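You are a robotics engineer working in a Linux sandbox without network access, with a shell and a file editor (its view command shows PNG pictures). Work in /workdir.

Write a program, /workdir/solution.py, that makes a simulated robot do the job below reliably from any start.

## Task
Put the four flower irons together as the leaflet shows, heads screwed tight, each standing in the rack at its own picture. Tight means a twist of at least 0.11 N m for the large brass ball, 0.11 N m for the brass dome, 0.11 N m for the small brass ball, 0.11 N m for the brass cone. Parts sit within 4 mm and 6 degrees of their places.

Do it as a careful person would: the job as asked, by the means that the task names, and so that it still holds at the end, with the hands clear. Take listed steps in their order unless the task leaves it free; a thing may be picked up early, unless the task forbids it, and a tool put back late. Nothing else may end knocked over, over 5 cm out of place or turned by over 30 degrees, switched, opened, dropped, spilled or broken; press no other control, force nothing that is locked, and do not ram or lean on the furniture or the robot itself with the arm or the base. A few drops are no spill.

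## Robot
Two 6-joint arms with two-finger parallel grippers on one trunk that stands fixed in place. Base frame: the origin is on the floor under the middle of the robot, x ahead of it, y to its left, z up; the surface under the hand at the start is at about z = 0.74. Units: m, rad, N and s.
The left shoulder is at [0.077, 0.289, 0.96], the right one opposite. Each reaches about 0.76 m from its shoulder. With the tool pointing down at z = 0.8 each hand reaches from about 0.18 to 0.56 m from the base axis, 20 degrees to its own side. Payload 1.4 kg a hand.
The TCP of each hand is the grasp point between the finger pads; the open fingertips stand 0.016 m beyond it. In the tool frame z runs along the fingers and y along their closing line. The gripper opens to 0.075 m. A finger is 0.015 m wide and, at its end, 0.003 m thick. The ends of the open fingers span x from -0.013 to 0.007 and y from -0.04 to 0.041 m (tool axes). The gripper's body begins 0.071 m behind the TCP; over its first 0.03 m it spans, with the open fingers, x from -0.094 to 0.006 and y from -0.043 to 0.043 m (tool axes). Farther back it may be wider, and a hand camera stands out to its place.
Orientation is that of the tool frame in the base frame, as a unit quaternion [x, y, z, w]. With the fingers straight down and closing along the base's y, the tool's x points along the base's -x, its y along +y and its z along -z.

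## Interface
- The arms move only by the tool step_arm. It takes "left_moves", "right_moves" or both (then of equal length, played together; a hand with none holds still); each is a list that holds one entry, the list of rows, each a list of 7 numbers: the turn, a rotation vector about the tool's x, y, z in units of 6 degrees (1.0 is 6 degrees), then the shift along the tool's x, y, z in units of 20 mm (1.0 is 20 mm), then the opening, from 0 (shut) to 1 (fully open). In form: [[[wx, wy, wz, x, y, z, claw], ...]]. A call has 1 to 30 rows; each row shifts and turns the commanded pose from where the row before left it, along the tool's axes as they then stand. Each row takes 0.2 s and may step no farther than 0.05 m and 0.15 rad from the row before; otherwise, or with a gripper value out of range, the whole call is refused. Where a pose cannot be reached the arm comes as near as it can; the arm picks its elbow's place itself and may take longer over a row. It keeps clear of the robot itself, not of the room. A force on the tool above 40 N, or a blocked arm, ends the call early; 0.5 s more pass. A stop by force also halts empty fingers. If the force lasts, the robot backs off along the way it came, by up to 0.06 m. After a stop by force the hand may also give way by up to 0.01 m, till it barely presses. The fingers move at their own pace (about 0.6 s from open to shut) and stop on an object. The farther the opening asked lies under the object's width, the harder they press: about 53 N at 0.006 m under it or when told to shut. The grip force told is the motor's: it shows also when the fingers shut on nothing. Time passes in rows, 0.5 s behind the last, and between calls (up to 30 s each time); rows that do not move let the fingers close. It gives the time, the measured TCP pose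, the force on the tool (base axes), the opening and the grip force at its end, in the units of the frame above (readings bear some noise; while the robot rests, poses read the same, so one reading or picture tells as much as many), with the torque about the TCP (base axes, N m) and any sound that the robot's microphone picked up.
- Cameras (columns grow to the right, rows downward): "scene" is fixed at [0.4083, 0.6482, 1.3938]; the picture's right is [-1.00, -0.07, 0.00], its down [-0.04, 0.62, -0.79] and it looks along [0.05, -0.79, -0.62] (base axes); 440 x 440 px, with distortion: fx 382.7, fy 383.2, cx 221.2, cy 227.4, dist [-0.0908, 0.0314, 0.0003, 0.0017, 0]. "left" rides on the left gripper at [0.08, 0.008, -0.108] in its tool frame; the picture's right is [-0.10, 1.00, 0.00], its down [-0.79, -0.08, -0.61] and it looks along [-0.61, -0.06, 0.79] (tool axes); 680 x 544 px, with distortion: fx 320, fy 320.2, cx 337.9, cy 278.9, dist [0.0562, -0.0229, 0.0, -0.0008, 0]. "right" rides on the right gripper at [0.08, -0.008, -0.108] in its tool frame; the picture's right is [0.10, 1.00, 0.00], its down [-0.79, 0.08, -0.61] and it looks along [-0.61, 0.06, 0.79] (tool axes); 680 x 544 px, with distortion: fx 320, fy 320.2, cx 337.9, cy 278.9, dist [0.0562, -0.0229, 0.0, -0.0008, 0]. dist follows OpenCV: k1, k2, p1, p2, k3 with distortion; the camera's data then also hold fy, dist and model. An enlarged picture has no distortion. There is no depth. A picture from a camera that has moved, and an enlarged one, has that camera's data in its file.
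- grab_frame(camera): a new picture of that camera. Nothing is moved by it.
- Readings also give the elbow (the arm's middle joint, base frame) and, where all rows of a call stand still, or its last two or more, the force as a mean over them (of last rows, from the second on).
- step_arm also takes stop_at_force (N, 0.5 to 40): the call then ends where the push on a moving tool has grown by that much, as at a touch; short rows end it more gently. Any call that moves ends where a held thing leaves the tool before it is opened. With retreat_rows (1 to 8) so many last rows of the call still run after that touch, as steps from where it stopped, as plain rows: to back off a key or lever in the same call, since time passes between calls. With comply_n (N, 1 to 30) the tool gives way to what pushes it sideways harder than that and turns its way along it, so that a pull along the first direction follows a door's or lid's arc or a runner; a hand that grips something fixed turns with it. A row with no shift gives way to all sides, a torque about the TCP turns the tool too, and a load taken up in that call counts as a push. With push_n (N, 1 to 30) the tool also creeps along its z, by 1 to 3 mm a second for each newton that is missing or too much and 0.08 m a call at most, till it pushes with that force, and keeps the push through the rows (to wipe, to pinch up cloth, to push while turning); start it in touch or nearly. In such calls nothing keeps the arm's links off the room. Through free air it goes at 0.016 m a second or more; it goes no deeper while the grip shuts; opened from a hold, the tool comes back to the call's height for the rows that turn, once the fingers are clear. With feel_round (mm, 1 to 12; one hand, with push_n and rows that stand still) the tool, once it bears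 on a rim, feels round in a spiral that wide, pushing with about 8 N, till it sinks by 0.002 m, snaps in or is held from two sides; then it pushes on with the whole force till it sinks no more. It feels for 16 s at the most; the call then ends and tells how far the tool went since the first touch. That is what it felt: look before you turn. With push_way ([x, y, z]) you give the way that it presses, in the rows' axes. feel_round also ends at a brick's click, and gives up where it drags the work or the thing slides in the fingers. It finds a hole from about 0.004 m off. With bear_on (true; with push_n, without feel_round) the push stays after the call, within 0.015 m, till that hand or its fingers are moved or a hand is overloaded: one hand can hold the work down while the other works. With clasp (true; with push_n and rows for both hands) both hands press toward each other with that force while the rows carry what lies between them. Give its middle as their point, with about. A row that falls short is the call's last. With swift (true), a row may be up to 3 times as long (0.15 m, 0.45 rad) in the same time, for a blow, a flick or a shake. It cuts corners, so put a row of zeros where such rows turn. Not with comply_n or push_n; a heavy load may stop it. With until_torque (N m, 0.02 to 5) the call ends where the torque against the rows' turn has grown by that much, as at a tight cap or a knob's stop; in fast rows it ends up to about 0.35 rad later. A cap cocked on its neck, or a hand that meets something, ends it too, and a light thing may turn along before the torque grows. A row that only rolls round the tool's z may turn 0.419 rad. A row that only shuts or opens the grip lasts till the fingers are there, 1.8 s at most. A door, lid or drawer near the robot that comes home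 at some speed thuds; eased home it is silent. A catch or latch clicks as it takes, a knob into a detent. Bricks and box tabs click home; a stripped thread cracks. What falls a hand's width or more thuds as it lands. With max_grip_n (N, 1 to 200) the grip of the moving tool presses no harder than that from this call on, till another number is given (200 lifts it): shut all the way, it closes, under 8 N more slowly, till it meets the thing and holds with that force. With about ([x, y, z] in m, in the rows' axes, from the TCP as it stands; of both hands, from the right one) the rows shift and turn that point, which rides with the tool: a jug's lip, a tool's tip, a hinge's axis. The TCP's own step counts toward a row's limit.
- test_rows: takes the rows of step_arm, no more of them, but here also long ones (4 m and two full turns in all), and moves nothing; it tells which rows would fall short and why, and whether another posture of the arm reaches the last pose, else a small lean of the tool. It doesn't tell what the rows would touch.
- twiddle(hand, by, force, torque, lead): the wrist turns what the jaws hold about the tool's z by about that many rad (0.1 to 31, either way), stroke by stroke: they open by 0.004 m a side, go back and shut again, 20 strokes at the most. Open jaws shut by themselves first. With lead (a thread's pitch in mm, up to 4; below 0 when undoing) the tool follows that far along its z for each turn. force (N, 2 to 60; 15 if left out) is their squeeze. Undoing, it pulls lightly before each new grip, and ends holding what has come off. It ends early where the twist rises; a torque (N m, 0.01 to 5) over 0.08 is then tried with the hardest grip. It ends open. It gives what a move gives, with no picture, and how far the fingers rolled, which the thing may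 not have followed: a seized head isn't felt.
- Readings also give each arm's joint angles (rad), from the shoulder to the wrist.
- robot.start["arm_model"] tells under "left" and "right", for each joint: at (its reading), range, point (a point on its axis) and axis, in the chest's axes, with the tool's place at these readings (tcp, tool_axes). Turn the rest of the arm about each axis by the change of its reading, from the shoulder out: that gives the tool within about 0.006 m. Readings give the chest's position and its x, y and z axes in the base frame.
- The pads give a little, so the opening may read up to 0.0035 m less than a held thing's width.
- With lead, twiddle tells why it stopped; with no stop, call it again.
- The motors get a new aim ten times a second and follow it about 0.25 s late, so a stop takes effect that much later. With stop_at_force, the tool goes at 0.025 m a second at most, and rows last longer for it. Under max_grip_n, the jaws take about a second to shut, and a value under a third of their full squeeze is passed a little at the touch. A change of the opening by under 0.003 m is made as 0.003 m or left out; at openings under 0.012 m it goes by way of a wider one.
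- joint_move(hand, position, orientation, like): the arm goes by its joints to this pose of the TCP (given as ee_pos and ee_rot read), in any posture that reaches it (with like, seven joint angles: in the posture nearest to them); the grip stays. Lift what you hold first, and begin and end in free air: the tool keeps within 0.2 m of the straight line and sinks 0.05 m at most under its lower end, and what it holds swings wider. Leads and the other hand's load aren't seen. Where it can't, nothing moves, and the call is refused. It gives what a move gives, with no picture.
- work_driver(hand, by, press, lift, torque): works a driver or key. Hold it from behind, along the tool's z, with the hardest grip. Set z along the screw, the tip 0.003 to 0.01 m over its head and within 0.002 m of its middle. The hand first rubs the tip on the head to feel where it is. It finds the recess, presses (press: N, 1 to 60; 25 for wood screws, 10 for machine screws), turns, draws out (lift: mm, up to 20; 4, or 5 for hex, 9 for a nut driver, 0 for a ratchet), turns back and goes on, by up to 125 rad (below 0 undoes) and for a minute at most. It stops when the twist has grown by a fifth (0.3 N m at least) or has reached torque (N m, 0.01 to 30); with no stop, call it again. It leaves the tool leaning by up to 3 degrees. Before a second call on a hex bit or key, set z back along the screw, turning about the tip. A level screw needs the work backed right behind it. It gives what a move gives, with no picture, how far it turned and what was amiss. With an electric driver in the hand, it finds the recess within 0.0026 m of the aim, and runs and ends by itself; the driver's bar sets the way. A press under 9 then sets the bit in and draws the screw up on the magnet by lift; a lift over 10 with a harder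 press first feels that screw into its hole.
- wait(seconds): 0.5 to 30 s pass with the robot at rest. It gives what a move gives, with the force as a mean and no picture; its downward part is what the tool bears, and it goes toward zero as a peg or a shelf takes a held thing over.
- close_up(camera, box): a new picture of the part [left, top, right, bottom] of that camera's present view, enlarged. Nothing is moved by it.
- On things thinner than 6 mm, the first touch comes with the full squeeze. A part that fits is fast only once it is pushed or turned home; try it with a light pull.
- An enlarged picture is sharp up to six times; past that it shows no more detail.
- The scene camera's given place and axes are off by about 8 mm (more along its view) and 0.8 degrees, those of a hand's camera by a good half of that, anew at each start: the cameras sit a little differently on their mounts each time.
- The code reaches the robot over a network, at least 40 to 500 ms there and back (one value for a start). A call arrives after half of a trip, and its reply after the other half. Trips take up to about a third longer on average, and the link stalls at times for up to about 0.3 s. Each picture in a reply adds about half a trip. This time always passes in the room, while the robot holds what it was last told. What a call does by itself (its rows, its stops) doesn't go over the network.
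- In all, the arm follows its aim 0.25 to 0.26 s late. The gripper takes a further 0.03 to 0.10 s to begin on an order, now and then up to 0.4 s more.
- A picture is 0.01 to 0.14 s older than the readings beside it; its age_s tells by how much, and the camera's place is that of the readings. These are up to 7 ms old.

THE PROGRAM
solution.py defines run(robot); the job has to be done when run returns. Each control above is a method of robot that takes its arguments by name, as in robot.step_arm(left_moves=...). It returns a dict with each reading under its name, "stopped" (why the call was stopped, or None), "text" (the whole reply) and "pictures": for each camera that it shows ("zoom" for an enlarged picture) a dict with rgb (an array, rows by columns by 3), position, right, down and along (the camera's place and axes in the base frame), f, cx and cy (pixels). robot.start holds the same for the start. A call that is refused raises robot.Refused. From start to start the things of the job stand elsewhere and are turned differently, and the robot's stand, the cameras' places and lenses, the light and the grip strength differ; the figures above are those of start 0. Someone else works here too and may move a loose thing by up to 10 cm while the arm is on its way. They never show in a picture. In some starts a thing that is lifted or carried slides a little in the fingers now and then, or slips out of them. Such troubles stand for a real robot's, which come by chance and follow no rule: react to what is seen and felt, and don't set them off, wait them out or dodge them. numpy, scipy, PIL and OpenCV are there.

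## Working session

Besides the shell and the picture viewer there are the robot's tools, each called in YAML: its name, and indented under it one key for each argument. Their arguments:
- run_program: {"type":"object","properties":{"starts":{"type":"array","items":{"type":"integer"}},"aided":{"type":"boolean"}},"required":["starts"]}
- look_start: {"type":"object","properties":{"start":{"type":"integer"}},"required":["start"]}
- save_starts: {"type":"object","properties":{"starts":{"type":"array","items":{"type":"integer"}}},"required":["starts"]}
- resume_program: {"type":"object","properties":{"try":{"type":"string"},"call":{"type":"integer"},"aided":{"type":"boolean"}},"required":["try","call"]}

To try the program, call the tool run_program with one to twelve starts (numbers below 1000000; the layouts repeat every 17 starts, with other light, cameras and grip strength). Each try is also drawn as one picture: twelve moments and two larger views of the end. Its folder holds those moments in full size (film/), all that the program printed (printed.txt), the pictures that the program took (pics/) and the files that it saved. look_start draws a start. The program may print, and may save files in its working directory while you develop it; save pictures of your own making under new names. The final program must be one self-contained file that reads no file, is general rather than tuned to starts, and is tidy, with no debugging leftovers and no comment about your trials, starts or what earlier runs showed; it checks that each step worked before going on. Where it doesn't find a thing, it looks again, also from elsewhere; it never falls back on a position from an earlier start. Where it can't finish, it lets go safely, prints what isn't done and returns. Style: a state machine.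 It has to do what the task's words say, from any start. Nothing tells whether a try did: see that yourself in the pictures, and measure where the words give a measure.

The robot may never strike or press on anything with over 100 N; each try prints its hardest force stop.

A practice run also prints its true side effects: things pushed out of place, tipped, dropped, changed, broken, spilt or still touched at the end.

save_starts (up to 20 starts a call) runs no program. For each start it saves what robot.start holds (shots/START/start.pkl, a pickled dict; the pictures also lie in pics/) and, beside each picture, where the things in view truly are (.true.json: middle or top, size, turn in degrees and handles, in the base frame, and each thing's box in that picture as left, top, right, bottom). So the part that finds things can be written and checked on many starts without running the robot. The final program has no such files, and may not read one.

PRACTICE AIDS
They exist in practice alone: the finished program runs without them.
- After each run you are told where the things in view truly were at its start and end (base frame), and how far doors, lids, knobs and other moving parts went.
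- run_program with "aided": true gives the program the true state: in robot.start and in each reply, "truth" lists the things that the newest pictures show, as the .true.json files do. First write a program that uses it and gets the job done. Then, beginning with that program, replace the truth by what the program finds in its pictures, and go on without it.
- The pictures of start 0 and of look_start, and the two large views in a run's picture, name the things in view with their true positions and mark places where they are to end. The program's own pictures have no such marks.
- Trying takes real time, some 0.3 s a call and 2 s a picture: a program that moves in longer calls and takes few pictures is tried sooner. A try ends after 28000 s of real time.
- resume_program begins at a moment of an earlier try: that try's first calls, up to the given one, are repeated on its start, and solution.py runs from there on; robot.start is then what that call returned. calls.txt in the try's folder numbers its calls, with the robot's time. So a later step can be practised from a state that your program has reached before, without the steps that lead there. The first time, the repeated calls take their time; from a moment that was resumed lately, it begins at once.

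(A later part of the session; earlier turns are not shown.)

```bash
cd /workdir && cat src/c*.py src/g*.py
```

```text
# ---------------------------------------------------------------- the parts

class Grips:
    """Ways to hold a round part: height on its axis and depth in the fingers (mm), slant (degrees), cost."""

    TURNS = np.arange(0, 360, 10) * DEG

    def __init__(self, force, width, ways):
        height, depth, slant, self.cost = np.array(ways, float).T
        axes = hand_axes(self.TURNS, slant[:, None] * DEG)
        self.force, self.width, self.opening = force, width * MM, (width + 14) * MM
        self.tools = Pose(axes, MM * (UP * height[:, None, None] - axes[..., 2] * depth[:, None, None]))


class Part(Turned):
    """A kind of part: its shape, its weight (N), the tilts at which it rests (degrees) and its grips."""

    def __init__(self, name, profile, rims, material, bore, weight, rests, grips):
        super().__init__(name, profile, rims, material, bore)
        self.weight, self.rests, self.grips = weight, np.array(rests) * DEG, grips

    @cached_property
    def silhouettes(self):
        return Silhouettes(self)


class Handle(Part):
    """A wooden handle with its steel shaft, and the heights on it at which guard and head sit."""

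    SHOULDER, THREAD_START, THREAD_END = 0.0993, 0.1375, 0.1335

    def material_at(self, s):
        return np.select([s < 0.072, s < self.SHOULDER + 0.1 * MM], ["wood", "any"], "grey")


class Head(Part):
    """A brass head, which is held by its widest band."""

    def __init__(self, name, top, rims, band, weight, rests):
        ways = [(band, depth, slant, cost + (slant < 0) + abs(abs(slant) - 50) / 100)
                for depth, cost in ((3, 0), (6, 0.3), (9, 0.9), (11, 2)) for slant in range(-160, 161, 10)]
        super().__init__(name, [(0, 0), (7.74, 0), (7.74, 11)] + top, [(7.74, 0), (7.74, 11), *rims], "brass",
                         (3.28, 0), weight, rests, Grips(30, 2 * max(top)[0], ways))
        self.band = band * MM


RACK = Rack()
HANDLE = Handle("handle",
                [(0, 0), (8.75, 0), (11.35, 3.1), (11.4, 49.7), (9.8, 66.2), (11.4, 82.6), (11.35, 93),
                 (10.2, 99.3), (2.95, 99.31), (2.95, 137.6), (1.9, 139), (0, 139.01)],
                [(8.75, 0), (10.2, 99.3), (1.9, 139)], "wood", None, 0.4, [90],
                Grips(40, 22.6, [(height, 10.5, side * slant, cost) for height, cost in ((60, 0), (91, 2))
                                 for side in (1, -1) for slant in range(54, 127, 4)]))
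GUARD = Part("guard", [(0, 0), (14.1, 0), (14.1, 1.75), (6.05, 1.76), (6.05, 33.9), (0, 33.91)],
             [(14.1, 0), (14.1, 1.75), (6.05, 33.9)], "grey", (3.56, 33.9), 0.15, [0, 104],
             Grips(30, 12.1, [(25, depth, slant, cost + (slant < 0) + abs(abs(slant) - 45) / 100)
                              for depth, cost in ((4, 0), (10, 0.9)) for slant in range(-120, 121, 10)]))
HEADS = (Head("large brass ball", arc(26.57, 15.85, 15.85, 11, 180), [], 26.57, 1.55, [73, 0]),
         Head("brass dome", [(5.05, 11.01), (6.05, 16.5), (15.03, 18.25), (15.03, 20.4), (12.95, 24.55),
                             (9.1, 27.8), (0, 29.2)], [(15.03, 18.25)], 19.3, 0.72, [68, 0, 117, 161]),
         Head("small brass ball", arc(19.87, 9.33, 9.33, 18.2, 180), [], 19.87, 0.46, [85, 0]),
         Head("brass cone", [(3.9, 11.01), (10.4, 15), (10.35, 19.1), (2.5, 40.9), (1.25, 42), (0, 42.4)],
              [(10.4, 15)], 17, 0.6, [110, 0, 85]))
IRON_GRIPS = Grips(25, 22.6, [(60, 12, 73, 0), (60, 12, 70, 0), (56, 12, 68, 0.3), (52, 12, 65, 0.8),
                              (50, 12, 62, 3)])


# ---------------------------------------------------------------- finding things

class Finder:
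    """Finds the rack and the parts in the hand cameras' pictures."""

    WANTED = {HANDLE: 4, GUARD: 4, **dict.fromkeys(HEADS, 1)}
    AREA = np.array([[0.2, -0.56], [0.78, 0.5]])
    SUPPORT, RACK_SUPPORT = {"wood": 0.65, "grey": 0.74, "brass": 0.5}, 0.73

    def __init__(self, bench):
        self.bench, self.guard_down = bench, False
        x, y = np.meshgrid(*(np.arange(low + 0.02, high, 0.04) for low, high in self.AREA.T))
        self.spots = np.c_[x.ravel(), y.ravel(), np.full(x.size, TABLE_Z)]

    def sight(self, arm, picture, shape, guess, doubt, thing=None, tries=1500):
        """Fit a shape whose pose is known to within a doubt, allowing for what may hide it."""
        middle = guess.at(shape.middle)
        if not thing or thing not in (arm.load.family() if arm.load else ()):
            doubt = doubt + self.bench.calibration.doubt(picture, middle)
        return fit(shape, guess, doubt, [picture], self.bench.screens(arm, picture.pose.p, middle, [thing]), tries)

    def see(self, arm, picture, thing, doubt, tries=1500):
        return self.sight(arm, picture, thing.shape, thing.pose, doubt, thing, tries)

    @staticmethod
    def looseness(shape):
        """The doubt of a thing that has been put in its place: an iron may lean in its hole."""
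        if shape is RACK:
            return spread([2 * MM, 2 * MM, MM], 0.5 * DEG)
        above = {HANDLE: 0, GUARD: Handle.SHOULDER}.get(shape, Handle.THREAD_END) - 0.017
        return levered(spread(1.3 * MM, [2 * DEG, 2 * DEG, 0]), shape.middle + UP * above)

    def believes(self, shape, found):
        return found.support > 0.8 * self.SUPPORT[shape.material] and found.seen > 0.15

    def view(self, arm, points, despite, slope):
        """Take a camera to some near view of these points that looks down at about this slope."""

        def worth(cameras):
            way = points.mean(0) - cameras.p
            return (-6 * np.maximum(np.linalg.norm(way, axis=1), 0.25) - 2 * np.abs(unit(way)[:, 2] + slope)
                    + self.bench.random.uniform(0, 0.5, len(way)))

        self.bench.go_look(arm, worth, points, despite)

    def survey_view(self, arm, want, distance):
        """Look down on the most wanted part of the table, and lower the want of what is now seen."""

        def quality(cameras):
            way = self.spots - cameras.p[..., None, :]
            near = np.clip((distance - np.linalg.norm(way, axis=-1)) / 0.12 + 1, 0, 1)
            return arm.sees(cameras, self.spots) * near * np.clip((-unit(way)[..., 2] - 0.55) / 0.3, 0, 1)

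        self.bench.go_look(arm, lambda cameras: quality(cameras) @ want / 5)
        want *= 1 - 0.8 * quality(arm.pose @ arm.lens)
        return arm.look()

    def free_arms(self):
        return [arm for arm in self.bench.arms if not arm.load]

    def busier_arm(self, want):
        """The free arm on whose side more is left to see; the other one gets out of the picture."""
        arm = max(self.free_arms(), key=lambda one: np.sort(want[one.side * self.spots[:, 1] > 0])[-40:].sum()
                  * (1.6 if abs(one.pose.p[1]) < 0.33 else 1))
        self.bench.park(self.bench.other(arm))
        return arm

    def nearest_arm(self, point):
        arm = min(self.free_arms(), key=lambda one: norm(point - one.chain.base) - 0.1 * (abs(one.pose.p[1]) < 0.33))
        self.bench.park(self.bench.other(arm))
        return arm

    def rack_in(self, picture):
        """The best fit of the rack, the same way round as before, to a picture's long patches of wood."""
        wood = cv2.morphologyEx(np.uint8(picture.stuff("wood") > 0.5), cv2.MORPH_OPEN, disc(5)) * (picture.hidden == 0)
        count, labels = cv2.connectedComponents(wood)
        fits = []
        for label in range(1, count):
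            patch = picture.on_level(np.argwhere(labels == label)[:, ::-1], TABLE_Z + Rack.TOP)
            corners = cv2.boxPoints(cv2.minAreaRect(np.float32(patch[:, :2])))
            side = max(np.diff(corners, axis=0), key=norm)
            if 0.18 < norm(side) < 0.42:
                turned = bool(self.bench.rack) and side @ self.bench.rack.pose.R[:2, 0] < 0
                pose = Pose(spin(2, heading(side) + np.pi * turned), np.r_[corners.mean(0), TABLE_Z])
                for doubt in (spread(15 * MM, 2.5 * DEG), spread(6 * MM, 1.5 * DEG)):
                    found = fit(RACK, pose, doubt, [picture], tries=4000)
                    pose = found.pose
                fits.append(found)
        return max((found for found in fits if found.support > self.RACK_SUPPORT and found.seen > 0.7),
                   key=lambda found: found.support, default=None)

    def take_rack(self, picture, found):
        """Go on with the rack where this picture has it."""
        bench = self.bench
        if not bench.rack:
            bench.rack = Thing(RACK, found.pose)
            bench.things.append(bench.rack)
        bench.calibration.new_rack(found.pose)
        bench.calibration.add(picture, found)
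        bench.rack.put(None, bench.calibration.rack())

    def locate_rack(self):
        """Search the table for the rack."""
        want = np.exp(-0.5 * (((self.spots[:, :2] - [0.55, 0]) / [0.09, 0.25]) ** 2).sum(1))
        for _ in range(12):
            arm = self.busier_arm(want)
            picture = self.survey_view(arm, want, 0.5)
            found = self.rack_in(picture)
            if found:
                return self.take_rack(picture, found)
        raise Trouble("the rack is not to be found")

    def check_rack(self):
        """Look whether the rack stands where it did, and find it anew if not."""
        bench, rack = self.bench, self.bench.rack
        arm = self.nearest_arm(rack.middle)
        for _ in range(2):
            self.view(arm, rack.pose.at([[-0.11, 0, Rack.TOP], [0.11, 0, Rack.TOP]]), rack.family(), 0.75)
            picture = arm.look()
            found = self.see(arm, picture, rack, spread([8 * MM, 8 * MM, 0], [0, 0, 2 * DEG]), 4000)
            if found.support > self.RACK_SUPPORT:
                if norm(found.pose.p[:2] - rack.pose.p[:2]) < 3 * MM and norm(found.pose.minus(rack.pose)[5]) < DEG:
                    return
                self.take_rack(picture, found)
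                break
        else:
            self.locate_rack()
        self.calibrate(arm, 3)

    def calibrate(self, arm, views=9):
        """Look at the rack from many postures. Tells how far the long face at its -y seemed the pictured one."""
        bench, earlier, votes = self.bench, [], []
        rack, calibration = bench.rack, bench.calibration

        def worth(cameras):
            way = rack.middle - cameras.p
            q = arm.errors.solve(cameras @ arm.lens.inv())[0]
            new = np.min([np.linalg.norm(q - before, axis=1) for before in earlier or [q]], axis=0)
            near = np.minimum(0.42 - np.linalg.norm(way, axis=1), 0) + np.minimum(-0.4 - unit(way)[:, 2], 0)
            return np.minimum(new, 1.3) + 20 * near + bench.random.uniform(0, 0.2, len(q))

        for _ in range(2 * views):
            bench.go_look(arm, worth, rack.pose.at([[-0.11, 0, Rack.TOP], [0.11, 0, Rack.TOP]]), rack.family())
            picture = arm.look()
            found = self.see(arm, picture, rack, spread(4 * MM, 0.7 * DEG) * (len(earlier) < 3), 4000)
            if found.support < 0.9 and len(earlier) < 3:
                found = max(found, self.rack_in(picture) or found, key=lambda one: one.support)
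            if found.support > self.RACK_SUPPORT and found.seen > 0.5:
                calibration.add(picture, found)
                rack.put(None, calibration.rack())
                earlier.append(arm.q)
                votes.append(self.pictured_side(picture, found.pose))
            if len(earlier) == views:
                return sum(votes)
        raise Trouble(f"the {arm.name} camera sees too little of the rack")

    @staticmethod
    def pictured_side(picture, rack):
        """Above 0 if the rack's -y face shows the white strip or its +y face bare wood, below 0 if the reverse."""
        side = np.sign(rack.local(picture.pose.p)[1])
        face = rack.at(np.c_[np.linspace(-0.12, 0.12, 60), np.full(60, side * Rack.HALF[1]), np.full(60, 0.026)])
        face = face[picture.shows(face) & (unit(picture.pose.p - face) @ rack.R[:, 1] * side > 0.3)]
        return side * (sample(picture.stuff("wood"), picture.project(face)) - 0.5).sum()

    def missing(self):
        return [shape for shape, count in self.WANTED.items() if len(self.bench.all_of(shape)) < count]

    def open_pixels(self, picture, despite=None):
        """Where the middle of a part that is not yet known may lie in a picture."""
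        rows, cols = np.indices(picture.hidden.shape)
        places = picture.on_level(np.dstack([cols, rows]), TABLE_Z + 0.015)
        mask = np.all((places[..., :2] > self.AREA[0] - 0.03) & (places[..., :2] < self.AREA[1]), -1)
        mask = np.uint8(mask & (np.linalg.norm(places - picture.pose.p, axis=2) < 0.55) & (picture.hidden == 0))
        for thing in self.bench.things:
            skin = thing.pose.at(thing.shape.skin)
            if thing is not despite and picture.shows(skin).any() and picture.pose.local(skin)[:, 2].min() > 0.02:
                cv2.fillConvexPoly(mask, cv2.convexHull(np.int32(picture.project(skin))), 0)
        return mask

    def candidates(self, picture, shapes, mask, count):
        """Likely (score, shape, pose) of these kinds of part in each way that they rest, the best first."""
        if mask.sum() < 25:
            return []
        return sorted(((score, shape, pose) for shape in shapes
                       for tilt in shape.rests[:1 if shape is GUARD and not self.guard_down else None]
                       for score, pose in shape.silhouettes.scan(picture, tilt, mask, count)),
                      key=lambda candidate: -candidate[0])

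    def on_table(self, arm, picture, shape, guess, slack, thing=None):
        """Fit a part that rests on the table or on a board, from a guess that may be off by this slack."""
        middle, tilt = guess.at(shape.middle), angle_between(guess.axis, UP)
        ray, level = unit(middle - picture.pose.p), spin(2, heading(guess.axis))
        lean = 8 * DEG if shape in HEADS else 1.5 * DEG
        doubt = spread([slack, slack, 0.5 * MM], [lean, lean, 8 * DEG * np.sin(tilt)], level)
        doubt[:3, :3] += np.outer(ray, ray) * (5 * MM) ** 2
        return self.sight(arm, picture, shape, guess, doubt, thing, 2500)

    @staticmethod
    def grounded(shape, pose, picture):
        """A pose moved along the sight line toward resting on the table or a board; None if it is far from both."""
        height = pose.p[2] + shape.lowest(angle_between(pose.axis, UP)) - TABLE_Z
        if not -0.008 < height < 0.018:
            return None
        way = pose.at(shape.middle) - picture.pose.p
        if shape is HANDLE:
            level = 0.006 * (height > 0.003)
        else:
            mask = np.ones(picture.hidden.shape, np.uint8)
            cv2.fillConvexPoly(mask, cv2.convexHull(np.int32(picture.project(pose.at(shape.skin)))), 0)
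            out = cv2.distanceTransform(mask, cv2.DIST_L2, 3) * norm(way) / picture.f
            wood = picture.stuff("wood")[(out > 2 * MM) & (out < 7 * MM) & (picture.hidden == 0)]
            level = Table.BOARD * (wood.sum() / (1 + len(wood)) + 40 * height > 0.56)
        return along(pose.p + 0.6 * (level - height) * unit(way) / min(unit(way)[2], -0.5), pose.axis)

    def identify(self, arm, shapes, place, thing=None):
        """Take a close look at a place; gives the kind of part that best fits there, its pose and support."""
        length = max(shape.length for shape in shapes)
        picture = arm.zoom(place[None], 0.6 * length + 0.012)
        mask = np.zeros(picture.hidden.shape, np.uint8)
        cv2.circle(mask, np.int32(picture.project(place)), int(0.016 * picture.f / norm(place - picture.pose.p)), 1, -1)
        mask &= self.open_pixels(picture, thing) & (picture.stuff(shapes[0].material) > 0.3)
        guesses = self.candidates(picture, shapes, mask, 1 if len(shapes) > 1 else 2)
        if thing:
            guesses.insert(0, (guesses[0][0] if guesses else 1, thing.shape, thing.pose))
        best, merit = (None, None, 0), 0
        for score, shape, guess in guesses[:6]:
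            if score > max(0.7 * guesses[0][0], 0.3):
                found = self.on_table(arm, picture, shape, guess, 2 * MM, thing)
                pose = self.grounded(shape, found.pose, picture)
                if pose and found.seen > (0.5 if thing else 0.7) and found.merit > merit:
                    best, merit = (shape, pose, found.support), found.merit
        return best

    def note(self, thing, pose):
        thing.put(None, pose)
        self.bench.table.prove([thing, self.bench.rack])
        if pose.p[2] + thing.shape.lowest(angle_between(pose.axis, UP)) < TABLE_Z + 0.0035:
            self.bench.table.bare |= self.bench.table.under([thing], 0.005)

    def harvest(self, arm, picture, strictness):
        """Enter the missing parts that a picture shows, each borne out by a close look."""
        bench = self.bench
        for kinds in ([HANDLE], HEADS, [GUARD]):
            shapes, tried = [shape for shape in kinds if shape in self.missing()], []
            if not shapes:
                continue
            coloured = picture.bare() == 0 if GUARD in kinds else picture.stuff(kinds[0].material) > 0.3
            for score, shape, pose in self.candidates(picture, shapes, self.open_pixels(picture) & coloured, 6):
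                place = pose.at(shape.middle)
                near = [*tried, *(thing.middle for thing in bench.things)]
                if score < 0.45 or len(tried) > 6 or not set(kinds) & set(self.missing()):
                    break
                if min(norm(place - other) for other in near) < 0.014:
                    continue
                tried.append(place)
                shape, pose, support = self.identify(arm, kinds, place)
                if shape in self.missing() and support > strictness * self.SUPPORT[shape.material]:
                    bench.things.append(Thing(shape, pose))
                    self.note(bench.things[-1], pose)

    def survey(self, around=None):
        """Search till no part is missing: near a place first or, with none given, all over the table."""
        want = np.where((self.spots[:, 0] < 0.72) & (np.abs(self.spots[:, 1] + 0.04) < 0.44), 1.0, 0.2)
        if around is not None:
            want = 0.05 * want + 5 * np.exp(-0.5 * (np.linalg.norm((self.spots - around)[:, :2], axis=1) / 0.09) ** 2)
        for view in range(26):
            if not self.missing() and (around is not None or want.mean() < 0.2):
                break
            want *= 1 / min(want.max(), 1)
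            arm = self.busier_arm(want)
            picture = self.survey_view(arm, want, 0.36)
            self.bench.table.learn(picture)
            self.guard_down |= view > 11
            self.harvest(arm, picture, 1 if view < 16 else 0.85)
        for arm in self.bench.arms:
            self.bench.park(arm)

    def find_again(self, arm, thing):
        """Take a close look at a thing that is about to be taken; gives its pose, or None if it is not there."""
        if thing.bearer:
            found = self.see(arm, arm.zoom(thing.ends, 0.02), thing, self.looseness(thing.shape))
            return found.pose if self.believes(thing.shape, found) else None
        shape, pose, support = self.identify(arm, [thing.shape], thing.middle, thing)
        return pose if shape and support > 0.85 * self.SUPPORT[shape.material] else None

    def in_hand(self, arm, picture=None):
        """Find how the load now lies in the fingers."""
        thing = arm.load
        picture = picture or arm.zoom(thing.ends, thing.shape.radius + 0.012)
        lever, fits = thing.middle - arm.pose.at([0, 0, 0.008]), []
        for scale in (1, 3):
            doubt = spread(MM * np.array([2 * scale, 0.7, 2 * scale]), DEG * np.array([2, 4 * scale, 2]), arm.pose.R)
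            fits.append(self.see(arm, picture, thing, levered(doubt, lever), 1500 * scale))
            if fits[0].support > 0.85:
                break
        found = max(fits, key=lambda one: one.support - 0.03 * fits.index(one))
        if not found.support:
            raise Trouble(f"the {thing.shape.name} is not seen in the fingers")
        thing.put(arm, found.pose)
        return found

    def measure(self, thing, seat):
        """Where a part's foot lies from its seat's mouth, how surely, and the turn that would stand it upright."""
        offsets, tilts, both_seen = [], [], False
        doubt = spread(2 * MM, 1.5 * DEG) if thing.bearer in self.bench.arms else self.looseness(thing.shape)
        mouth = seat.bearer.pose.at(seat.mouth)
        points = np.r_[thing.ends, [mouth - UP * (0.02 if seat.bearer is self.bench.rack else 0.07)]]
        for arm in sorted(self.bench.arms, key=lambda one: one is not thing.bearer):
            picture = arm.zoom(points, 0.018)
            part = (self.in_hand(arm, picture) if arm is thing.bearer
                    else self.see(arm, picture, thing, doubt))
            if not part.support:
                continue
            base = self.see(arm, picture, seat.bearer, self.looseness(seat.bearer.shape))
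            both_seen |= base.seen > 0.1
            error = (levered(part.covariance, -part.pose.R @ thing.shape.middle)
                     + levered(base.covariance, base.pose.R @ (seat.mouth - seat.bearer.shape.middle)))[:3, :3]
            way = unit(mouth - picture.pose.p)
            offsets.append((part.pose.p - base.pose.at(seat.mouth), error + np.outer(way, way) * (2 * MM) ** 2))
            tilts.append((rotvec(turning(part.pose.axis, UP))[:2], part.covariance[3:5, 3:5] + np.eye(2) * DEG ** 2 / 4))
        if not both_seen:
            raise Trouble(f"the cameras do not see the {thing.shape.name} at its seat")
        return *fuse(offsets), np.r_[fuse(tilts)[0], 0]

    def check_seat(self, seat, shape):
        """Look whether a part is in a seat, if it should or might be, and note what is seen."""
        bench, thing = self.bench, seat.occupant
        if not thing and shape not in self.missing():
            return False
        pose = thing.pose if thing else seat.pose
        points = pose.at(np.outer([0.4, 0.7], UP * shape.length))
        for attempt in range(3):
            arm = self.nearest_arm(points[0])
            if attempt or not bench.in_view(arm, points, seat.bearer.family()):
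                self.view(arm, points, seat.bearer.family(), 0.4)
            picture = arm.zoom(pose.at([[0, 0, 0], [0, 0, shape.length]]), 0.02)
            if self.believes(shape, self.sight(arm, picture, shape, pose, self.looseness(shape), thing, 3000)):
                if not thing:
                    bench.things.append(Thing(shape, pose))
                    bench.things[-1].put(seat.bearer, pose)
                return True
        if thing:
            bench.forget(thing)
        return False

    def check_iron(self, iron, shape):
        """Look whether an iron has its guard and its head, and whether a tight head is right down on the guard."""
        seats = [Seat.on_shaft(iron, part) for part in (GUARD, shape)]
        if all([self.check_seat(seat, part) for seat, part in zip(seats, (GUARD, shape))]) and iron.head.tight:
            offset, doubt, _ = self.measure(iron.head, Seat(seats[0].occupant, UP * GUARD.length))
            if offset[2] > 2 * MM + np.sqrt(doubt[2, 2]):
                iron.head.tight = False
                raise Trouble(f"the {shape.name} is not screwed right down")
```

```bash
cd /workdir && cat src/f*.py; cat dev/ed.py; cat dev/t_lean.py
```

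```text
# ---------------------------------------------------------------- the room that the arms have

class Thing:
    """A thing of the job: what bears it (the table, another thing or an arm) and how it lies there."""

    def __init__(self, shape, pose):
        self.shape, self.bearer, self.offset, self.riders = shape, None, pose, []
        self.tight = False

    @property
    def pose(self):
        return self.bearer.pose @ self.offset if self.bearer else self.offset

    @property
    def ends(self):
        return self.pose.at([[0, 0, 0], [0, 0, self.shape.length]])

    @property
    def middle(self):
        return self.pose.at(self.shape.middle)

    @property
    def head(self):
        return next((thing for thing in self.riders if thing.shape in HEADS), None)

    def put(self, bearer, pose):
        if self.bearer:
            self.bearer.riders.remove(self)
        if bearer:
            bearer.riders.append(self)
        self.bearer, self.offset = bearer, bearer.pose.inv() @ pose if bearer else pose

    def family(self):
        return [self] + [thing for rider in self.riders for thing in rider.family()]


class Balls:
    """An arm as balls, for what it hides and what it is in the way of."""

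    TURN = np.arange(40) * np.pi * (3 - 5 ** 0.5)
    SPHERE = np.c_[np.sqrt(1 - np.linspace(-1, 1, 40) ** 2)[:, None] * np.c_[np.cos(TURN), np.sin(TURN)],
                   np.linspace(-1, 1, 40)]

    def __init__(self, arm):
        self.centres, self.radii = arm.bulk(arm.q, arm.width)

    @property
    def skin(self):
        return (self.centres[:, None] + self.radii[:, None, None] * self.SPHERE).reshape(-1, 3)

    def covers(self, points, eye):
        way, offset = unit(points - eye), self.centres - eye
        depth = way @ offset.T
        before = (depth > 0) & (depth < np.linalg.norm(points - eye, axis=1)[:, None])
        return (before & ((offset ** 2).sum(1) - depth ** 2 < (self.radii + 2.5 * MM) ** 2)).any(1)


class Table:
    """Where the table has been seen bare. The rest counts as boards or, behind the rack, as the leaning leaflet."""

    CELL, BOARD, PEGS, SLOPE, TALLEST = 0.005, 0.008, 0.017, 1.5, 0.3

    def __init__(self):
        x, y = np.meshgrid(np.arange(0.15, 1.0, self.CELL), np.arange(-0.8, 0.8, self.CELL), indexing="ij")
        self.cells = np.dstack([x, y, TABLE_Z + 0 * x])
        self.bare, self.proven = np.zeros(x.shape, bool), np.zeros(x.shape, np.uint8)

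    def index(self, points):
        place = np.rint((points[..., :2] - self.cells[0, 0, :2]) / self.CELL).astype(int)
        return tuple(np.moveaxis(np.clip(place, 0, np.array(self.bare.shape) - 1), -1, 0))

    def learn(self, picture):
        way = self.cells - picture.pose.p
        steep = (np.linalg.norm(way, axis=2) < 0.6) & (unit(way)[..., 2] < -0.55)
        self.bare |= steep & picture.shows(self.cells) & (sample(picture.bare(), picture.project(self.cells)) > 0.9)

    def under(self, things, margin):
        mask = np.zeros(self.bare.shape, np.uint8)
        for thing in things:
            mask[self.index(thing.pose.at(thing.shape.skin))] = 1
        return cv2.dilate(mask, disc(1 + 2 * round(margin / self.CELL))) > 0

    def prove(self, things):
        """The floor can look like the table; what lies between things that stand on the table is table."""
        cv2.fillConvexPoly(self.proven, cv2.convexHull(cv2.findNonZero(self.proven | self.under(things, 0))), 1)

    def heights(self, rack, things):
        taken = cv2.morphologyEx(np.uint8(~self.bare), cv2.MORPH_OPEN, disc(4))
        behind = self.cells[..., 0] > 0.6
        if rack:
            behind = rack.pose.local(self.cells)[..., 1] * np.sign(rack.pose.R[0, 1]) > 0.06
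        tall = cv2.morphologyEx(taken * (behind & ~self.under(things, 0.02)), cv2.MORPH_CLOSE, disc(27))
        tall = cv2.morphologyEx(tall, cv2.MORPH_OPEN, disc(13)) > self.proven
        rows = np.arange(len(tall))[:, None]
        run = (rows - np.maximum.accumulate(np.where(tall, -1, rows))) * self.CELL
        boards = taken * np.where(self.under(things, 0.025), self.BOARD, self.PEGS)
        return np.maximum(boards, np.minimum(self.SLOPE * run, self.TALLEST))


class Space:
    """What an arm has to keep clear of: the table and what lies on it, the other arm and the robot's trunk."""

    FAR, TRUNK, SHOULDER = 0.05, np.array([0.18, 0.43, 0.89]), (0.08, 1.05)

    def __init__(self, bench, arm, without=()):
        self.arm, self.table, self.heights = arm, bench.table, bench.heights()
        clutter = (bench.table.cells + UP * self.heights[..., None])[self.heights > 0]
        carried = arm.load.family() if arm.load else []
        skins = [thing.pose.at(thing.shape.skin) for thing in bench.things if thing not in [*without, *carried]]
        if bench.other(arm) not in without:
            skins.append(Balls(bench.other(arm)).skin)
        self.tree = cKDTree(np.concatenate([clutter, *skins]), 64, compact_nodes=False, balanced_tree=False)
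        self.bases = np.array([one.chain.base for one in bench.arms])
        self.cargo = np.concatenate([np.zeros((0, 3))] + [
            arm.pose.local(thing.pose.at(thing.shape.surface(8 * MM))) for thing in carried])

    def gaps(self, centres, radii, far):
        """The least gap of each row of balls."""
        gaps = (centres[..., 2] - TABLE_Z - self.heights[self.table.index(centres)] - radii).min(1, initial=far)
        nearest = self.tree.query(centres[gaps > -0.01], distance_upper_bound=far + np.max(radii, initial=0))[0]
        gaps[gaps > -0.01] = np.minimum(gaps[gaps > -0.01], (nearest - radii[gaps > -0.01]).min(1, initial=far))
        return gaps

    def trunk_gaps(self, points):
        box = np.c_[points[..., 0].ravel(), np.abs(points[..., 1]).ravel(), points[..., 2].ravel()] - self.TRUNK
        gaps = (np.linalg.norm(np.maximum(box, 0), axis=1) + np.minimum(box.max(1), 0)).reshape(points.shape[:-1])
        for base in self.bases:
            out = np.linalg.norm(points[..., :2] - base[:2], axis=-1) - self.SHOULDER[0]
            gaps = np.minimum(gaps, np.maximum(out, points[..., 2] - self.SHOULDER[1]))
        return gaps

    def clearance(self, q, width, loaded=False, far=FAR):
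        """The least gap at each of these readings, less an allowance that grows away from the fingertips."""
        centres, radii = self.arm.bulk(q, width)
        tools, hand = self.arm.errors.pose(q), slice(0, -Arm.LINK_BALLS)
        radii = radii + np.clip(0.05 * (np.linalg.norm(centres - tools.p[:, None], axis=-1) - 0.025), 0, 0.008)
        gaps = np.minimum(self.gaps(centres, radii, far), (self.trunk_gaps(centres[:, hand]) - radii[:, hand]).min(1))
        if loaded:
            gaps = np.minimum(gaps, self.gaps(tools.each(self.cargo), np.full((len(q), len(self.cargo)), MM), far))
        return gaps


class Route:
    """Finds a clear way for an arm, in straight lines of its joints; a load stays low, and a stack upright."""

    MARGIN = 0.018
    REACH = np.array([0.4, 0.4, 0.35, 0.25, 0.15, 0.1])

    def __init__(self, space, goal, postures):
        self.space, self.arm = space, space.arm
        ends = np.array([self.arm.q, goal])
        self.tools, self.end_gaps = self.arm.errors.pose(ends), self.gaps(ends)
        q, room = self.arm.errors.solve(stack([*self.detours(), *postures]))
        q = q[room > 0.06]
        self.nodes = np.r_[ends, q[self.fits(q)]]

    def gaps(self, q):
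        return self.space.clearance(q, self.arm.width, loaded=True)

    def detours(self):
        start, goal = self.tools[0], self.tools[1]
        for tool in (start, goal):
            inward = unit(flat(self.arm.chain.base - tool.p))
            for way in (UP, -tool.axis, inward, unit(UP + inward), unit(inward - 0.5 * UP), unit(UP - tool.axis)):
                yield from (tool.shifted(way * far) for far in (0.04, 0.09, 0.15))
        for share in (0.25, 0.5, 0.75):
            for shift in (0 * UP, 0.04 * UP, 0.1 * UP, -0.08 * EX, 0.05 * UP - 0.08 * EX):
                yield start.towards(goal, share).shifted(shift)

    def fits(self, q):
        tools = self.arm.errors.pose(q)
        away = np.linalg.norm(tools.p[:, None] - self.tools.p, axis=2)
        good = self.gaps(q) > np.minimum((self.end_gaps - 2 * MM + 0.12 * away).min(1), self.MARGIN)
        load = self.arm.load
        if load and load.riders:
            upright = min(np.cos(20 * DEG), (self.tools.R @ load.offset.axis)[:, 2].min() - 0.03)
            good &= (tools.R @ load.offset.axis)[:, 2] > upright
        return good

    def corners(self):
        """The readings to pass through, or None if there is no way."""
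        lengths = np.linalg.norm((self.nodes[:, None] - self.nodes) * self.REACH, axis=2)
        costs = lengths + 0.03
        if self.arm.load:
            excess = np.maximum(self.arm.errors.pose(self.nodes).p[:, 2] - self.tools.p[:, 2].mean(), 0)
            costs += 2 * (excess[:, None] + excess)
        clear = set()
        for _ in range(400):
            before, way = dijkstra(costs, indices=0, return_predecessors=True)[1], [1]
            if before[1] < 0:
                return None
            while way[0]:
                way.insert(0, before[way[0]])
            for a, b in zip(way, way[1:]):
                steps = 3 + int(lengths[a, b] / 0.01)
                if (a, b) not in clear and not self.fits(np.linspace(self.nodes[a], self.nodes[b], steps)[1:-1]).all():
                    costs[a, b] = costs[b, a] = np.inf
                    break
                clear.add((a, b))
            else:
                return self.nodes[way[1:]]
        return None


class Bench:
    """The arms and all that is known of the table; moves an arm about clear of it all."""

    def __init__(self, robot):
        self.link = Link(robot)
        self.arms = [Arm(self.link, name) for name in HANDS]
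        self.calibration = Calibration({arm.name: arm.errors for arm in self.arms})
        self.table, self.rack, self.things = Table(), None, []
        self.random = np.random.default_rng(1)

    def other(self, arm):
        return self.arms[1 - self.arms.index(arm)]

    def regain(self):
        if self.link.halted:
            self.link.halted = False
            for arm in self.arms:
                arm.regain()

    def all_of(self, shape):
        return [thing for thing in self.things if thing.shape is shape]

    def heights(self):
        return self.table.heights(self.rack, [thing for thing in self.things if not thing.bearer])

    def forget(self, thing):
        self.things = [other for other in self.things if other not in thing.family()]
        thing.put(None, thing.pose)

    def postures(self, arm, count):
        """Random tool poses over the table that face more or less away from the shoulder."""
        p = self.random.uniform([0.2, -0.46, 0.8], [0.68, 0.46, 1.15], (count, 3))
        azimuth = np.arctan2(*(p - arm.chain.base).T[1::-1]) + self.random.normal(0, 0.6, count)
        return Pose(hand_axes(azimuth, self.random.uniform(-35 * DEG, 85 * DEG, count),
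                              self.random.normal(0, 0.6, count)), p)

    def travel(self, arm, tool):
        """Take the tool to a pose in free air."""
        corners = Route(Space(self, arm), arm.readings_for([arm.pose, tool])[1], self.postures(arm, 150)).corners()
        if corners is None:
            raise Trouble(f"the {arm.name} hand finds no clear way")
        arm.sweep(corners)

    def park(self, arm):
        home = Pose(hand_axes(10 * DEG * arm.side, 0), [0.29, 0.36 * arm.side, 0.99])
        if norm(arm.pose.p - home.p) > 0.03 and not arm.load:
            self.travel(arm, home)

    def go_look(self, arm, worth, points=(), despite=()):
        """Take a camera to the best view, by worth(cameras), that shows these points unhidden."""
        tools = self.postures(arm, 60000 if len(points) else 5000)
        for point in points:
            tools = tools[arm.sees(tools @ arm.lens, point[None])[:, 0]]
        q, room = arm.errors.solve(tools)
        tools, q = tools[room > 0.12], q[room > 0.12]
        merit = worth(tools @ arm.lens) - 0.2 * np.linalg.norm((q - arm.q) * Route.REACH, axis=1)
        order, space = np.argsort(-merit)[:400], Space(self, arm)
        order = order[space.clearance(q[order], arm.width) > 0.04]
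        for index in order:
            if len(points) and self.hidden(arm, (tools[index] @ arm.lens).p, points, despite):
                continue
            corners = Route(space, q[index], self.postures(arm, 100)).corners()
            if corners is not None:
                return arm.sweep(corners)
        raise Trouble(f"the {arm.name} camera finds no view")

    def hidden(self, arm, eye, points, despite):
        return any(shape.covers(pose.local(points), pose.local(eye)).any()
                   for shape, pose in self.screens(arm, eye, points.mean(0), despite))

    def in_view(self, arm, points, despite):
        camera = arm.pose @ arm.lens
        return (arm.sees(camera, points).all() and norm(points[0] - camera.p) < 0.36
                and not self.hidden(arm, camera.p, points, despite))

    def screens(self, arm, eye, point, despite):
        """The shapes, with their poses, that may hide things near a point from an arm's camera."""
        way = unit(point - eye)
        near = [thing for thing in self.things if thing not in despite
                and norm(np.cross(thing.middle - eye, way)) < 0.08 + max(thing.shape.radius, thing.shape.middle[2])]
        return [(thing.shape, thing.pose) for thing in near] + [(Balls(self.other(arm)), Pose())]
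def sub(f,a,b,n=1):
    f=f if '/' in f else '/workdir/src/'+[x for x in __import__('os').listdir('/workdir/src') if x.startswith(f)][0]
    s=open(f).read(); assert s.count(a)>=1,(f,a[:80]); open(f,'w').write(s.replace(a,b,n))
def between(f,a,b,new):
    f=f if '/' in f else '/workdir/src/'+[x for x in __import__('os').listdir('/workdir/src') if x.startswith(f)][0]
    s=open(f).read(); i=s.index(a); j=s.index(b,i+len(a)) if b else len(s); open(f,'w').write(s[:i]+new+s[j:])
from harness import *
import itertools
jobs=[load_state(f)[0] for f in('/workdir/runs/027_start3/s0453_screw.pkl','/workdir/runs/034_start21/s0392_screw.pkl','/workdir/runs/034_start23/s0386_screw.pkl')]
ST_={'A':[(s,-70,12,45) for s in(62,70)],'B':[(s,0,12,r) for s in(62,70) for r in(0,45)],'C':[(s,0,12,0) for s in(88,96)],'D':[(s,t,0,0) for s in(86,96) for t in(-115,-40,35)],'E':[(s,t,0,r) for s in(80,96) for t,r in((-70,45),(0,25))],'E12':[(s,t,12,r) for s in(80,96) for t,r in((-70,45),(0,25))]}
def ev(x,y,leanD,az):
    out={k:9 for k in [*ST_,'hold']}
    for job in jobs:
      b=job.bench
      for scr in b.arms:
        hol=b.other(scr); side=scr.side; foot=np.array([x,y*side,0.79])
        for rise in (0,0.016):
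            lean=rot(leanD*DEG*np.cross(UP,unit(flat(scr.chain.base-foot))))
            H=(Pose(lean@spin(2,az*DEG*side),foot)@IRON_GRIPS.tools[1,0]).shifted(UP*rise)
            out['hold']=min(out['hold'],hol.errors.solve(H)[1])
            for k,L in ST_.items():
                Ps=[]
                for slant,turn,pitch,r in L:
                    ax=H.R@np.array([-np.sin(slant*DEG),0,-np.cos(slant*DEG)]); ahead=unit(np.cross(H.R[:,1],ax))
                    F=Pose(np.c_[ahead,np.cross(ax,ahead),ax],H.at([0,0,0.012]))
                    Ps.append(F@Pose(spin(1,pitch*DEG),UP*(164+r-60)*MM)@Pose(hand_axes(turn*DEG*side,0),-7*MM*UP))
                out[k]=min(out[k],scr.errors.solve(stack(Ps))[1].min())
    return out
f=lambda o:' '.join('%s %.2f'%kv for kv in o.items())
print('now',f(ev(.36,.06,11,42)))
R=[]
for c in itertools.product((.34,.36,.38),(.03,.06,.09),(0,4,8,11),(36,42,48)):
    o=ev(*c); R.append((min(v for k,v in o.items() if k!='E12'),c,o))
for m,c,o in sorted(R,key=lambda r:-r[0])[:8]: print(c,f(o))
```

```bash
cd /workdir && awk '$1>=1173 && $1<=1262' runs/034_start21/log.txt | grep -E "MEASURE|nudge|glide|TROUBLE|STATE|in hand" | cut -c1-190 | head -70
```

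```text
1173 2177.2    in hand foot [58.8  0.4 35.9] slant 66.5 side -0.3
1173 2177.2 STATE place | screwing the brass cone tight | real 2386
1176 2184.9    in hand foot [58.7  0.5 36.2] slant 65.3 side -0.4
1178 2189.6    in hand foot [58.9  0.4 35.8] slant 67.4 side -0.3
1179 2189.6   MEASURE [-1.7 -2.4 17.7] sd [0.1 0.1 0.1] tilt [ 0.1 -0.5] true mid-axis [-1.8 -2. ] z 875.0 tilt 0 base tilt 0
1180 2192.3     nudge r want [  1.7   2.4 -11.    0.    0.    0. ] got [  2.4   0.9 -11.2  -0.    0.3  -0.1] F [-1.6 -1.3  0.4]
1181 2192.3    in hand foot [59.   0.4 35.6] slant 67.6 side -0.3
1182 2192.3   MEASURE [ 0.1 -1.9  6.1] sd [0.1 0.1 0.1] tilt [ 0.3 -0.9] true mid-axis [ 0.2 -2. ] z 864.0 tilt 1 base tilt 0
1183 2194.2     nudge r want [-0.1  1.9 -2.   0.   0.   0. ] got [ 0.2  1.7 -1.7 -0.1 -0.2  0.1] F [-1.3 -0.5 -1. ]
1184 2194.2    in hand foot [59.   0.4 35.7] slant 67.5 side -0.3
1185 2194.2   MEASURE [ 0.6 -0.7  4.4] sd [0.1 0.1 0.1] tilt [ 0.4 -0.6] true mid-axis [ 1.2 -0. ] z 862.0 tilt 1 base tilt 0
1186 2197.2     nudge r want [ -0.6   0.7 -14.4   0.    0.    0. ] got [ 0.4  1.9 -6.5  0.5 -0.4  0. ] F [-2.1 -1.7  3.2]
1187 2197.2    in hand foot [58.4  0.4 35.4] slant 67.7 side -0.2
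1188 2197.2   MEASURE [ 2.3  1.9 -1.3] sd [0.1 0.1 0.2] tilt [ 0.1 -0. ] true mid-axis [2.2 1. ] z 856.0 tilt 0 base tilt 0
1189 2200.5     glide r want [ 0.   0.  13.3  0.   0.   0. ] miss [ 1.8  1.   7.8 -0.2 -0.5  0.4] F [ 1.2 -0.5 -2.9]
1190 2200.5    in hand foot [59.   0.3 35. ] slant 66.6 side -0.3
1191 2200.5   MEASURE [-1.1  0.9  2.8] sd [0.1 0.1 0.1] tilt [-0.4 -0.7] true mid-axis [-0.8 -0. ] z 860.0 tilt 1 base tilt 0
1192 2203.6     nudge r want [  1.1  -0.9 -12.8   0.    0.    0. ] got [ 1.6  0.1 -6.4  0.2 -0.8  0. ] F [-1.8  0.3  1.7]
1193 2203.6    in hand foot [59.   0.4 35.7] slant 66.9 side -0.4
1194 2203.6   MEASURE [ 1.7  1.9 -2.3] sd [0.1 0.1 0.2] tilt [-0.5  0.1] true mid-axis [1.2 1. ] z 856.0 tilt 1 base tilt 0
1195 2206.3     nudge r want [-1.7 -1.9 -7.7  0.   0.   0. ] got [-0.7  0.1 -0.5  0.6 -0.2  0.7] F [-3.6 -0.5  3.2]
1196 2206.3    in hand foot [58.8  0.4 35.4] slant 67.7 side -0.3
1197 2206.3   MEASURE [ 1.7  1.9 -2.7] sd [0.1 0.1 0.2] tilt [-0.9  0.3] true mid-axis [ 0.2 -0. ] z 855.0 tilt 1 base tilt 0
1198 2208.4     nudge r want [-1.7 -1.9 -7.3  0.   0.   0. ] got [-0.3 -0.4 -0.8  0.6 -0.6  0.6] F [-4.1 -1.7  6.2]
1199 2208.4    in hand foot [58.7  0.4 34.5] slant 68.7 side -0.3
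1200 2208.4   MEASURE [ 1.7  1.8 -3.5] sd [0.1 0.1 0.3] tilt [-1.3  0.5] true mid-axis [ 0.2 -1. ] z 855.0 tilt 2 base tilt 0
1201 2210.4     nudge r want [-1.7 -1.8 -6.5  0.   0.   0. ] got [-0.3 -0.  -0.8  0.6 -0.8  0.3] F [-3.5 -2.3  5.4]
1202 2210.4    in hand foot [58.9  0.4 33.4] slant 70.1 side -0.3
1203 2210.4   MEASURE [ 1.7  1.8 -2.8] sd [0.1 0.1 0.2] tilt [-1.2  0.8] true mid-axis [ 0.2 -1. ] z 855.0 tilt 2 base tilt 0
1204 2214.5     glide r want [ 0.   0.  14.8  0.   0.   0. ] miss [ 1.9  2.3  7.7 -0.5 -0.5  0.3] F [ 0.3  0.  -2.5]
1205 2214.5    in hand foot [59.5  0.5 34. ] slant 67.6 side -0.4
1206 2214.5   MEASURE [-1.1 -0.2  2.4] sd [0.1 0.1 0.1] tilt [-2.1  0.3] true mid-axis [-1.8 -3. ] z 860.0 tilt 2 base tilt 0
1207 2217.5     nudge r want [  1.1   0.2 -12.4   0.    0.    0. ] got [ 2.   0.3 -5.7  0.1 -0.5 -0. ] F [-3.  -1.3  1.4]
1208 2217.5    in hand foot [60.   0.6 34.3] slant 69.1 side -0.5
1209 2217.5   MEASURE [ 1.5  0.6 -2.4] sd [0.1 0.1 0.2] tilt [-1.8  0.7] true mid-axis [ 0.2 -2. ] z 855.0 tilt 2 base tilt 0
1210 2220.2     nudge r want [-1.5 -0.6 -7.6  0.   0.   0. ] got [-1.2  1.2 -1.1  0.6 -0.4  0.7] F [-2.9 -1.2  4.2]
1211 2220.2    in hand foot [59.9  0.4 32.9] slant 71.8 side -0.3
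1212 2220.2   MEASURE [ 1.2  1.5 -3.8] sd [0.1 0.2 0.4] tilt [-2.4  0.5] true mid-axis [-0.8 -2. ] z 855.0 tilt 3 base tilt 0
1213 2222.4     nudge r want [-1.2 -1.5 -6.2  0.   0.   0. ] got [-0.1 -0.6 -1.1  0.5 -0.5  0.5] F [-3.8 -3.3  5.3]
1214 2222.4    in hand foot [59.4  0.4 32.5] slant 71.6 side -0.3
1215 2222.4   MEASURE [ 1.2  1.5 -3.6] sd [0.1 0.2 0.3] tilt [-2.6  1.1] true mid-axis [-0.8 -2. ] z 855.0 tilt 3 base tilt 0
1216 2224.5     nudge r want [-1.2 -1.5 -6.4  0.   0.   0. ] got [-0.   0.3 -0.7  0.6 -0.8  0.6] F [-6.  -5.   9.6]
1217 2224.5    in hand foot [60.2  0.5 32.5] slant 71.2 side -0.4
1218 2224.5   MEASURE [ 1.4  1.6 -3.8] sd [0.1 0.1 0.3] tilt [-2.7  1.6] true mid-axis [-1.8 -2. ] z 855.0 tilt 3 base tilt 0
1219 2228.7     glide r want [ 0.   0.  15.8  0.   0.   0. ] miss [ 1.4  2.1  7.3 -0.3 -0.5  0.1] F [ 0.9  0.1 -2.7]
1220 2228.7    in hand foot [60.   0.5 32.3] slant 69.0 side -0.5
1221 2228.7   MEASURE [-1.2 -0.4  2.8] sd [0.1 0.1 0.1] tilt [-3.2  1.2] true mid-axis [-2.8 -4. ] z 860.0 tilt 3 base tilt 0
1222 2231.8     nudge r want [  1.2   0.4 -12.8   0.    0.    0. ] got [ 1.7  0.  -7.   0.1 -0.2 -0.1] F [-2.8 -1.5  1.8]
1223 2231.8    in hand foot [59.9  0.6 32.4] slant 70.7 side -0.5
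1224 2231.8   MEASURE [ 0.8  0.5 -4.1] sd [0.1 0.2 0.3] tilt [-3.2  1.3] true mid-axis [-1.8 -3. ] z 854.0 tilt 3 base tilt 0
1225 2234.0     nudge r want [-0.8 -0.5 -5.9  0.   0.   0. ] got [-0.8  1.2 -0.8  0.6 -0.5  0.7] F [-2.8 -1.   3.1]
1225 2234.0 TROUBLE the handle does not find its seat [('place', 157), ('mount', 98), ('lead_in', 90)]
1225 2234.0 STATE recover | screwing the brass cone tight | real 2488
1228 2238.4     glide r want [ 0.  0. 20.  0.  0.  0.] miss [ 1.   2.4  7.1 -0.1 -0.5  0.4] F [ 0.2  0.3 -1.8]
1229 2240.7     glide r want [ 0.  0. 20.  0.  0.  0.] miss [ 0.7  2.1  7.4 -0.2 -0.4  0.3] F [ 0.8 -0.1 -2.3]
1229 2240.7 STATE inspect | screwing the brass cone tight | real 2496
1237 2248.0   MEASURE [-0.3 -0.4 -0.1] sd [0.4 2.1 0.4] tilt [ 0.3 -0.1] true mid-axis [0. 0.] z 907.0 tilt 0 base tilt 0
1244 2255.7   MEASURE [-0.2  0.5 -0.3] sd [0.1 0.1 0.1] tilt [ 0.3 -0.1] true mid-axis [0. 1.] z 901.0 tilt 0 base tilt 0
1251 2262.5   MEASURE [-0.6  0.5  0. ] sd [0.1 0.1 0.1] tilt [ 0.1 -0. ] true mid-axis [-1.  0.] z 901.0 tilt 0 base tilt 0
1251 2262.5 STATE screw | screwing the brass cone tight | real 2528
1255 2273.2    in hand foot [60.   0.4 32.5] slant 68.8 side -0.4
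```

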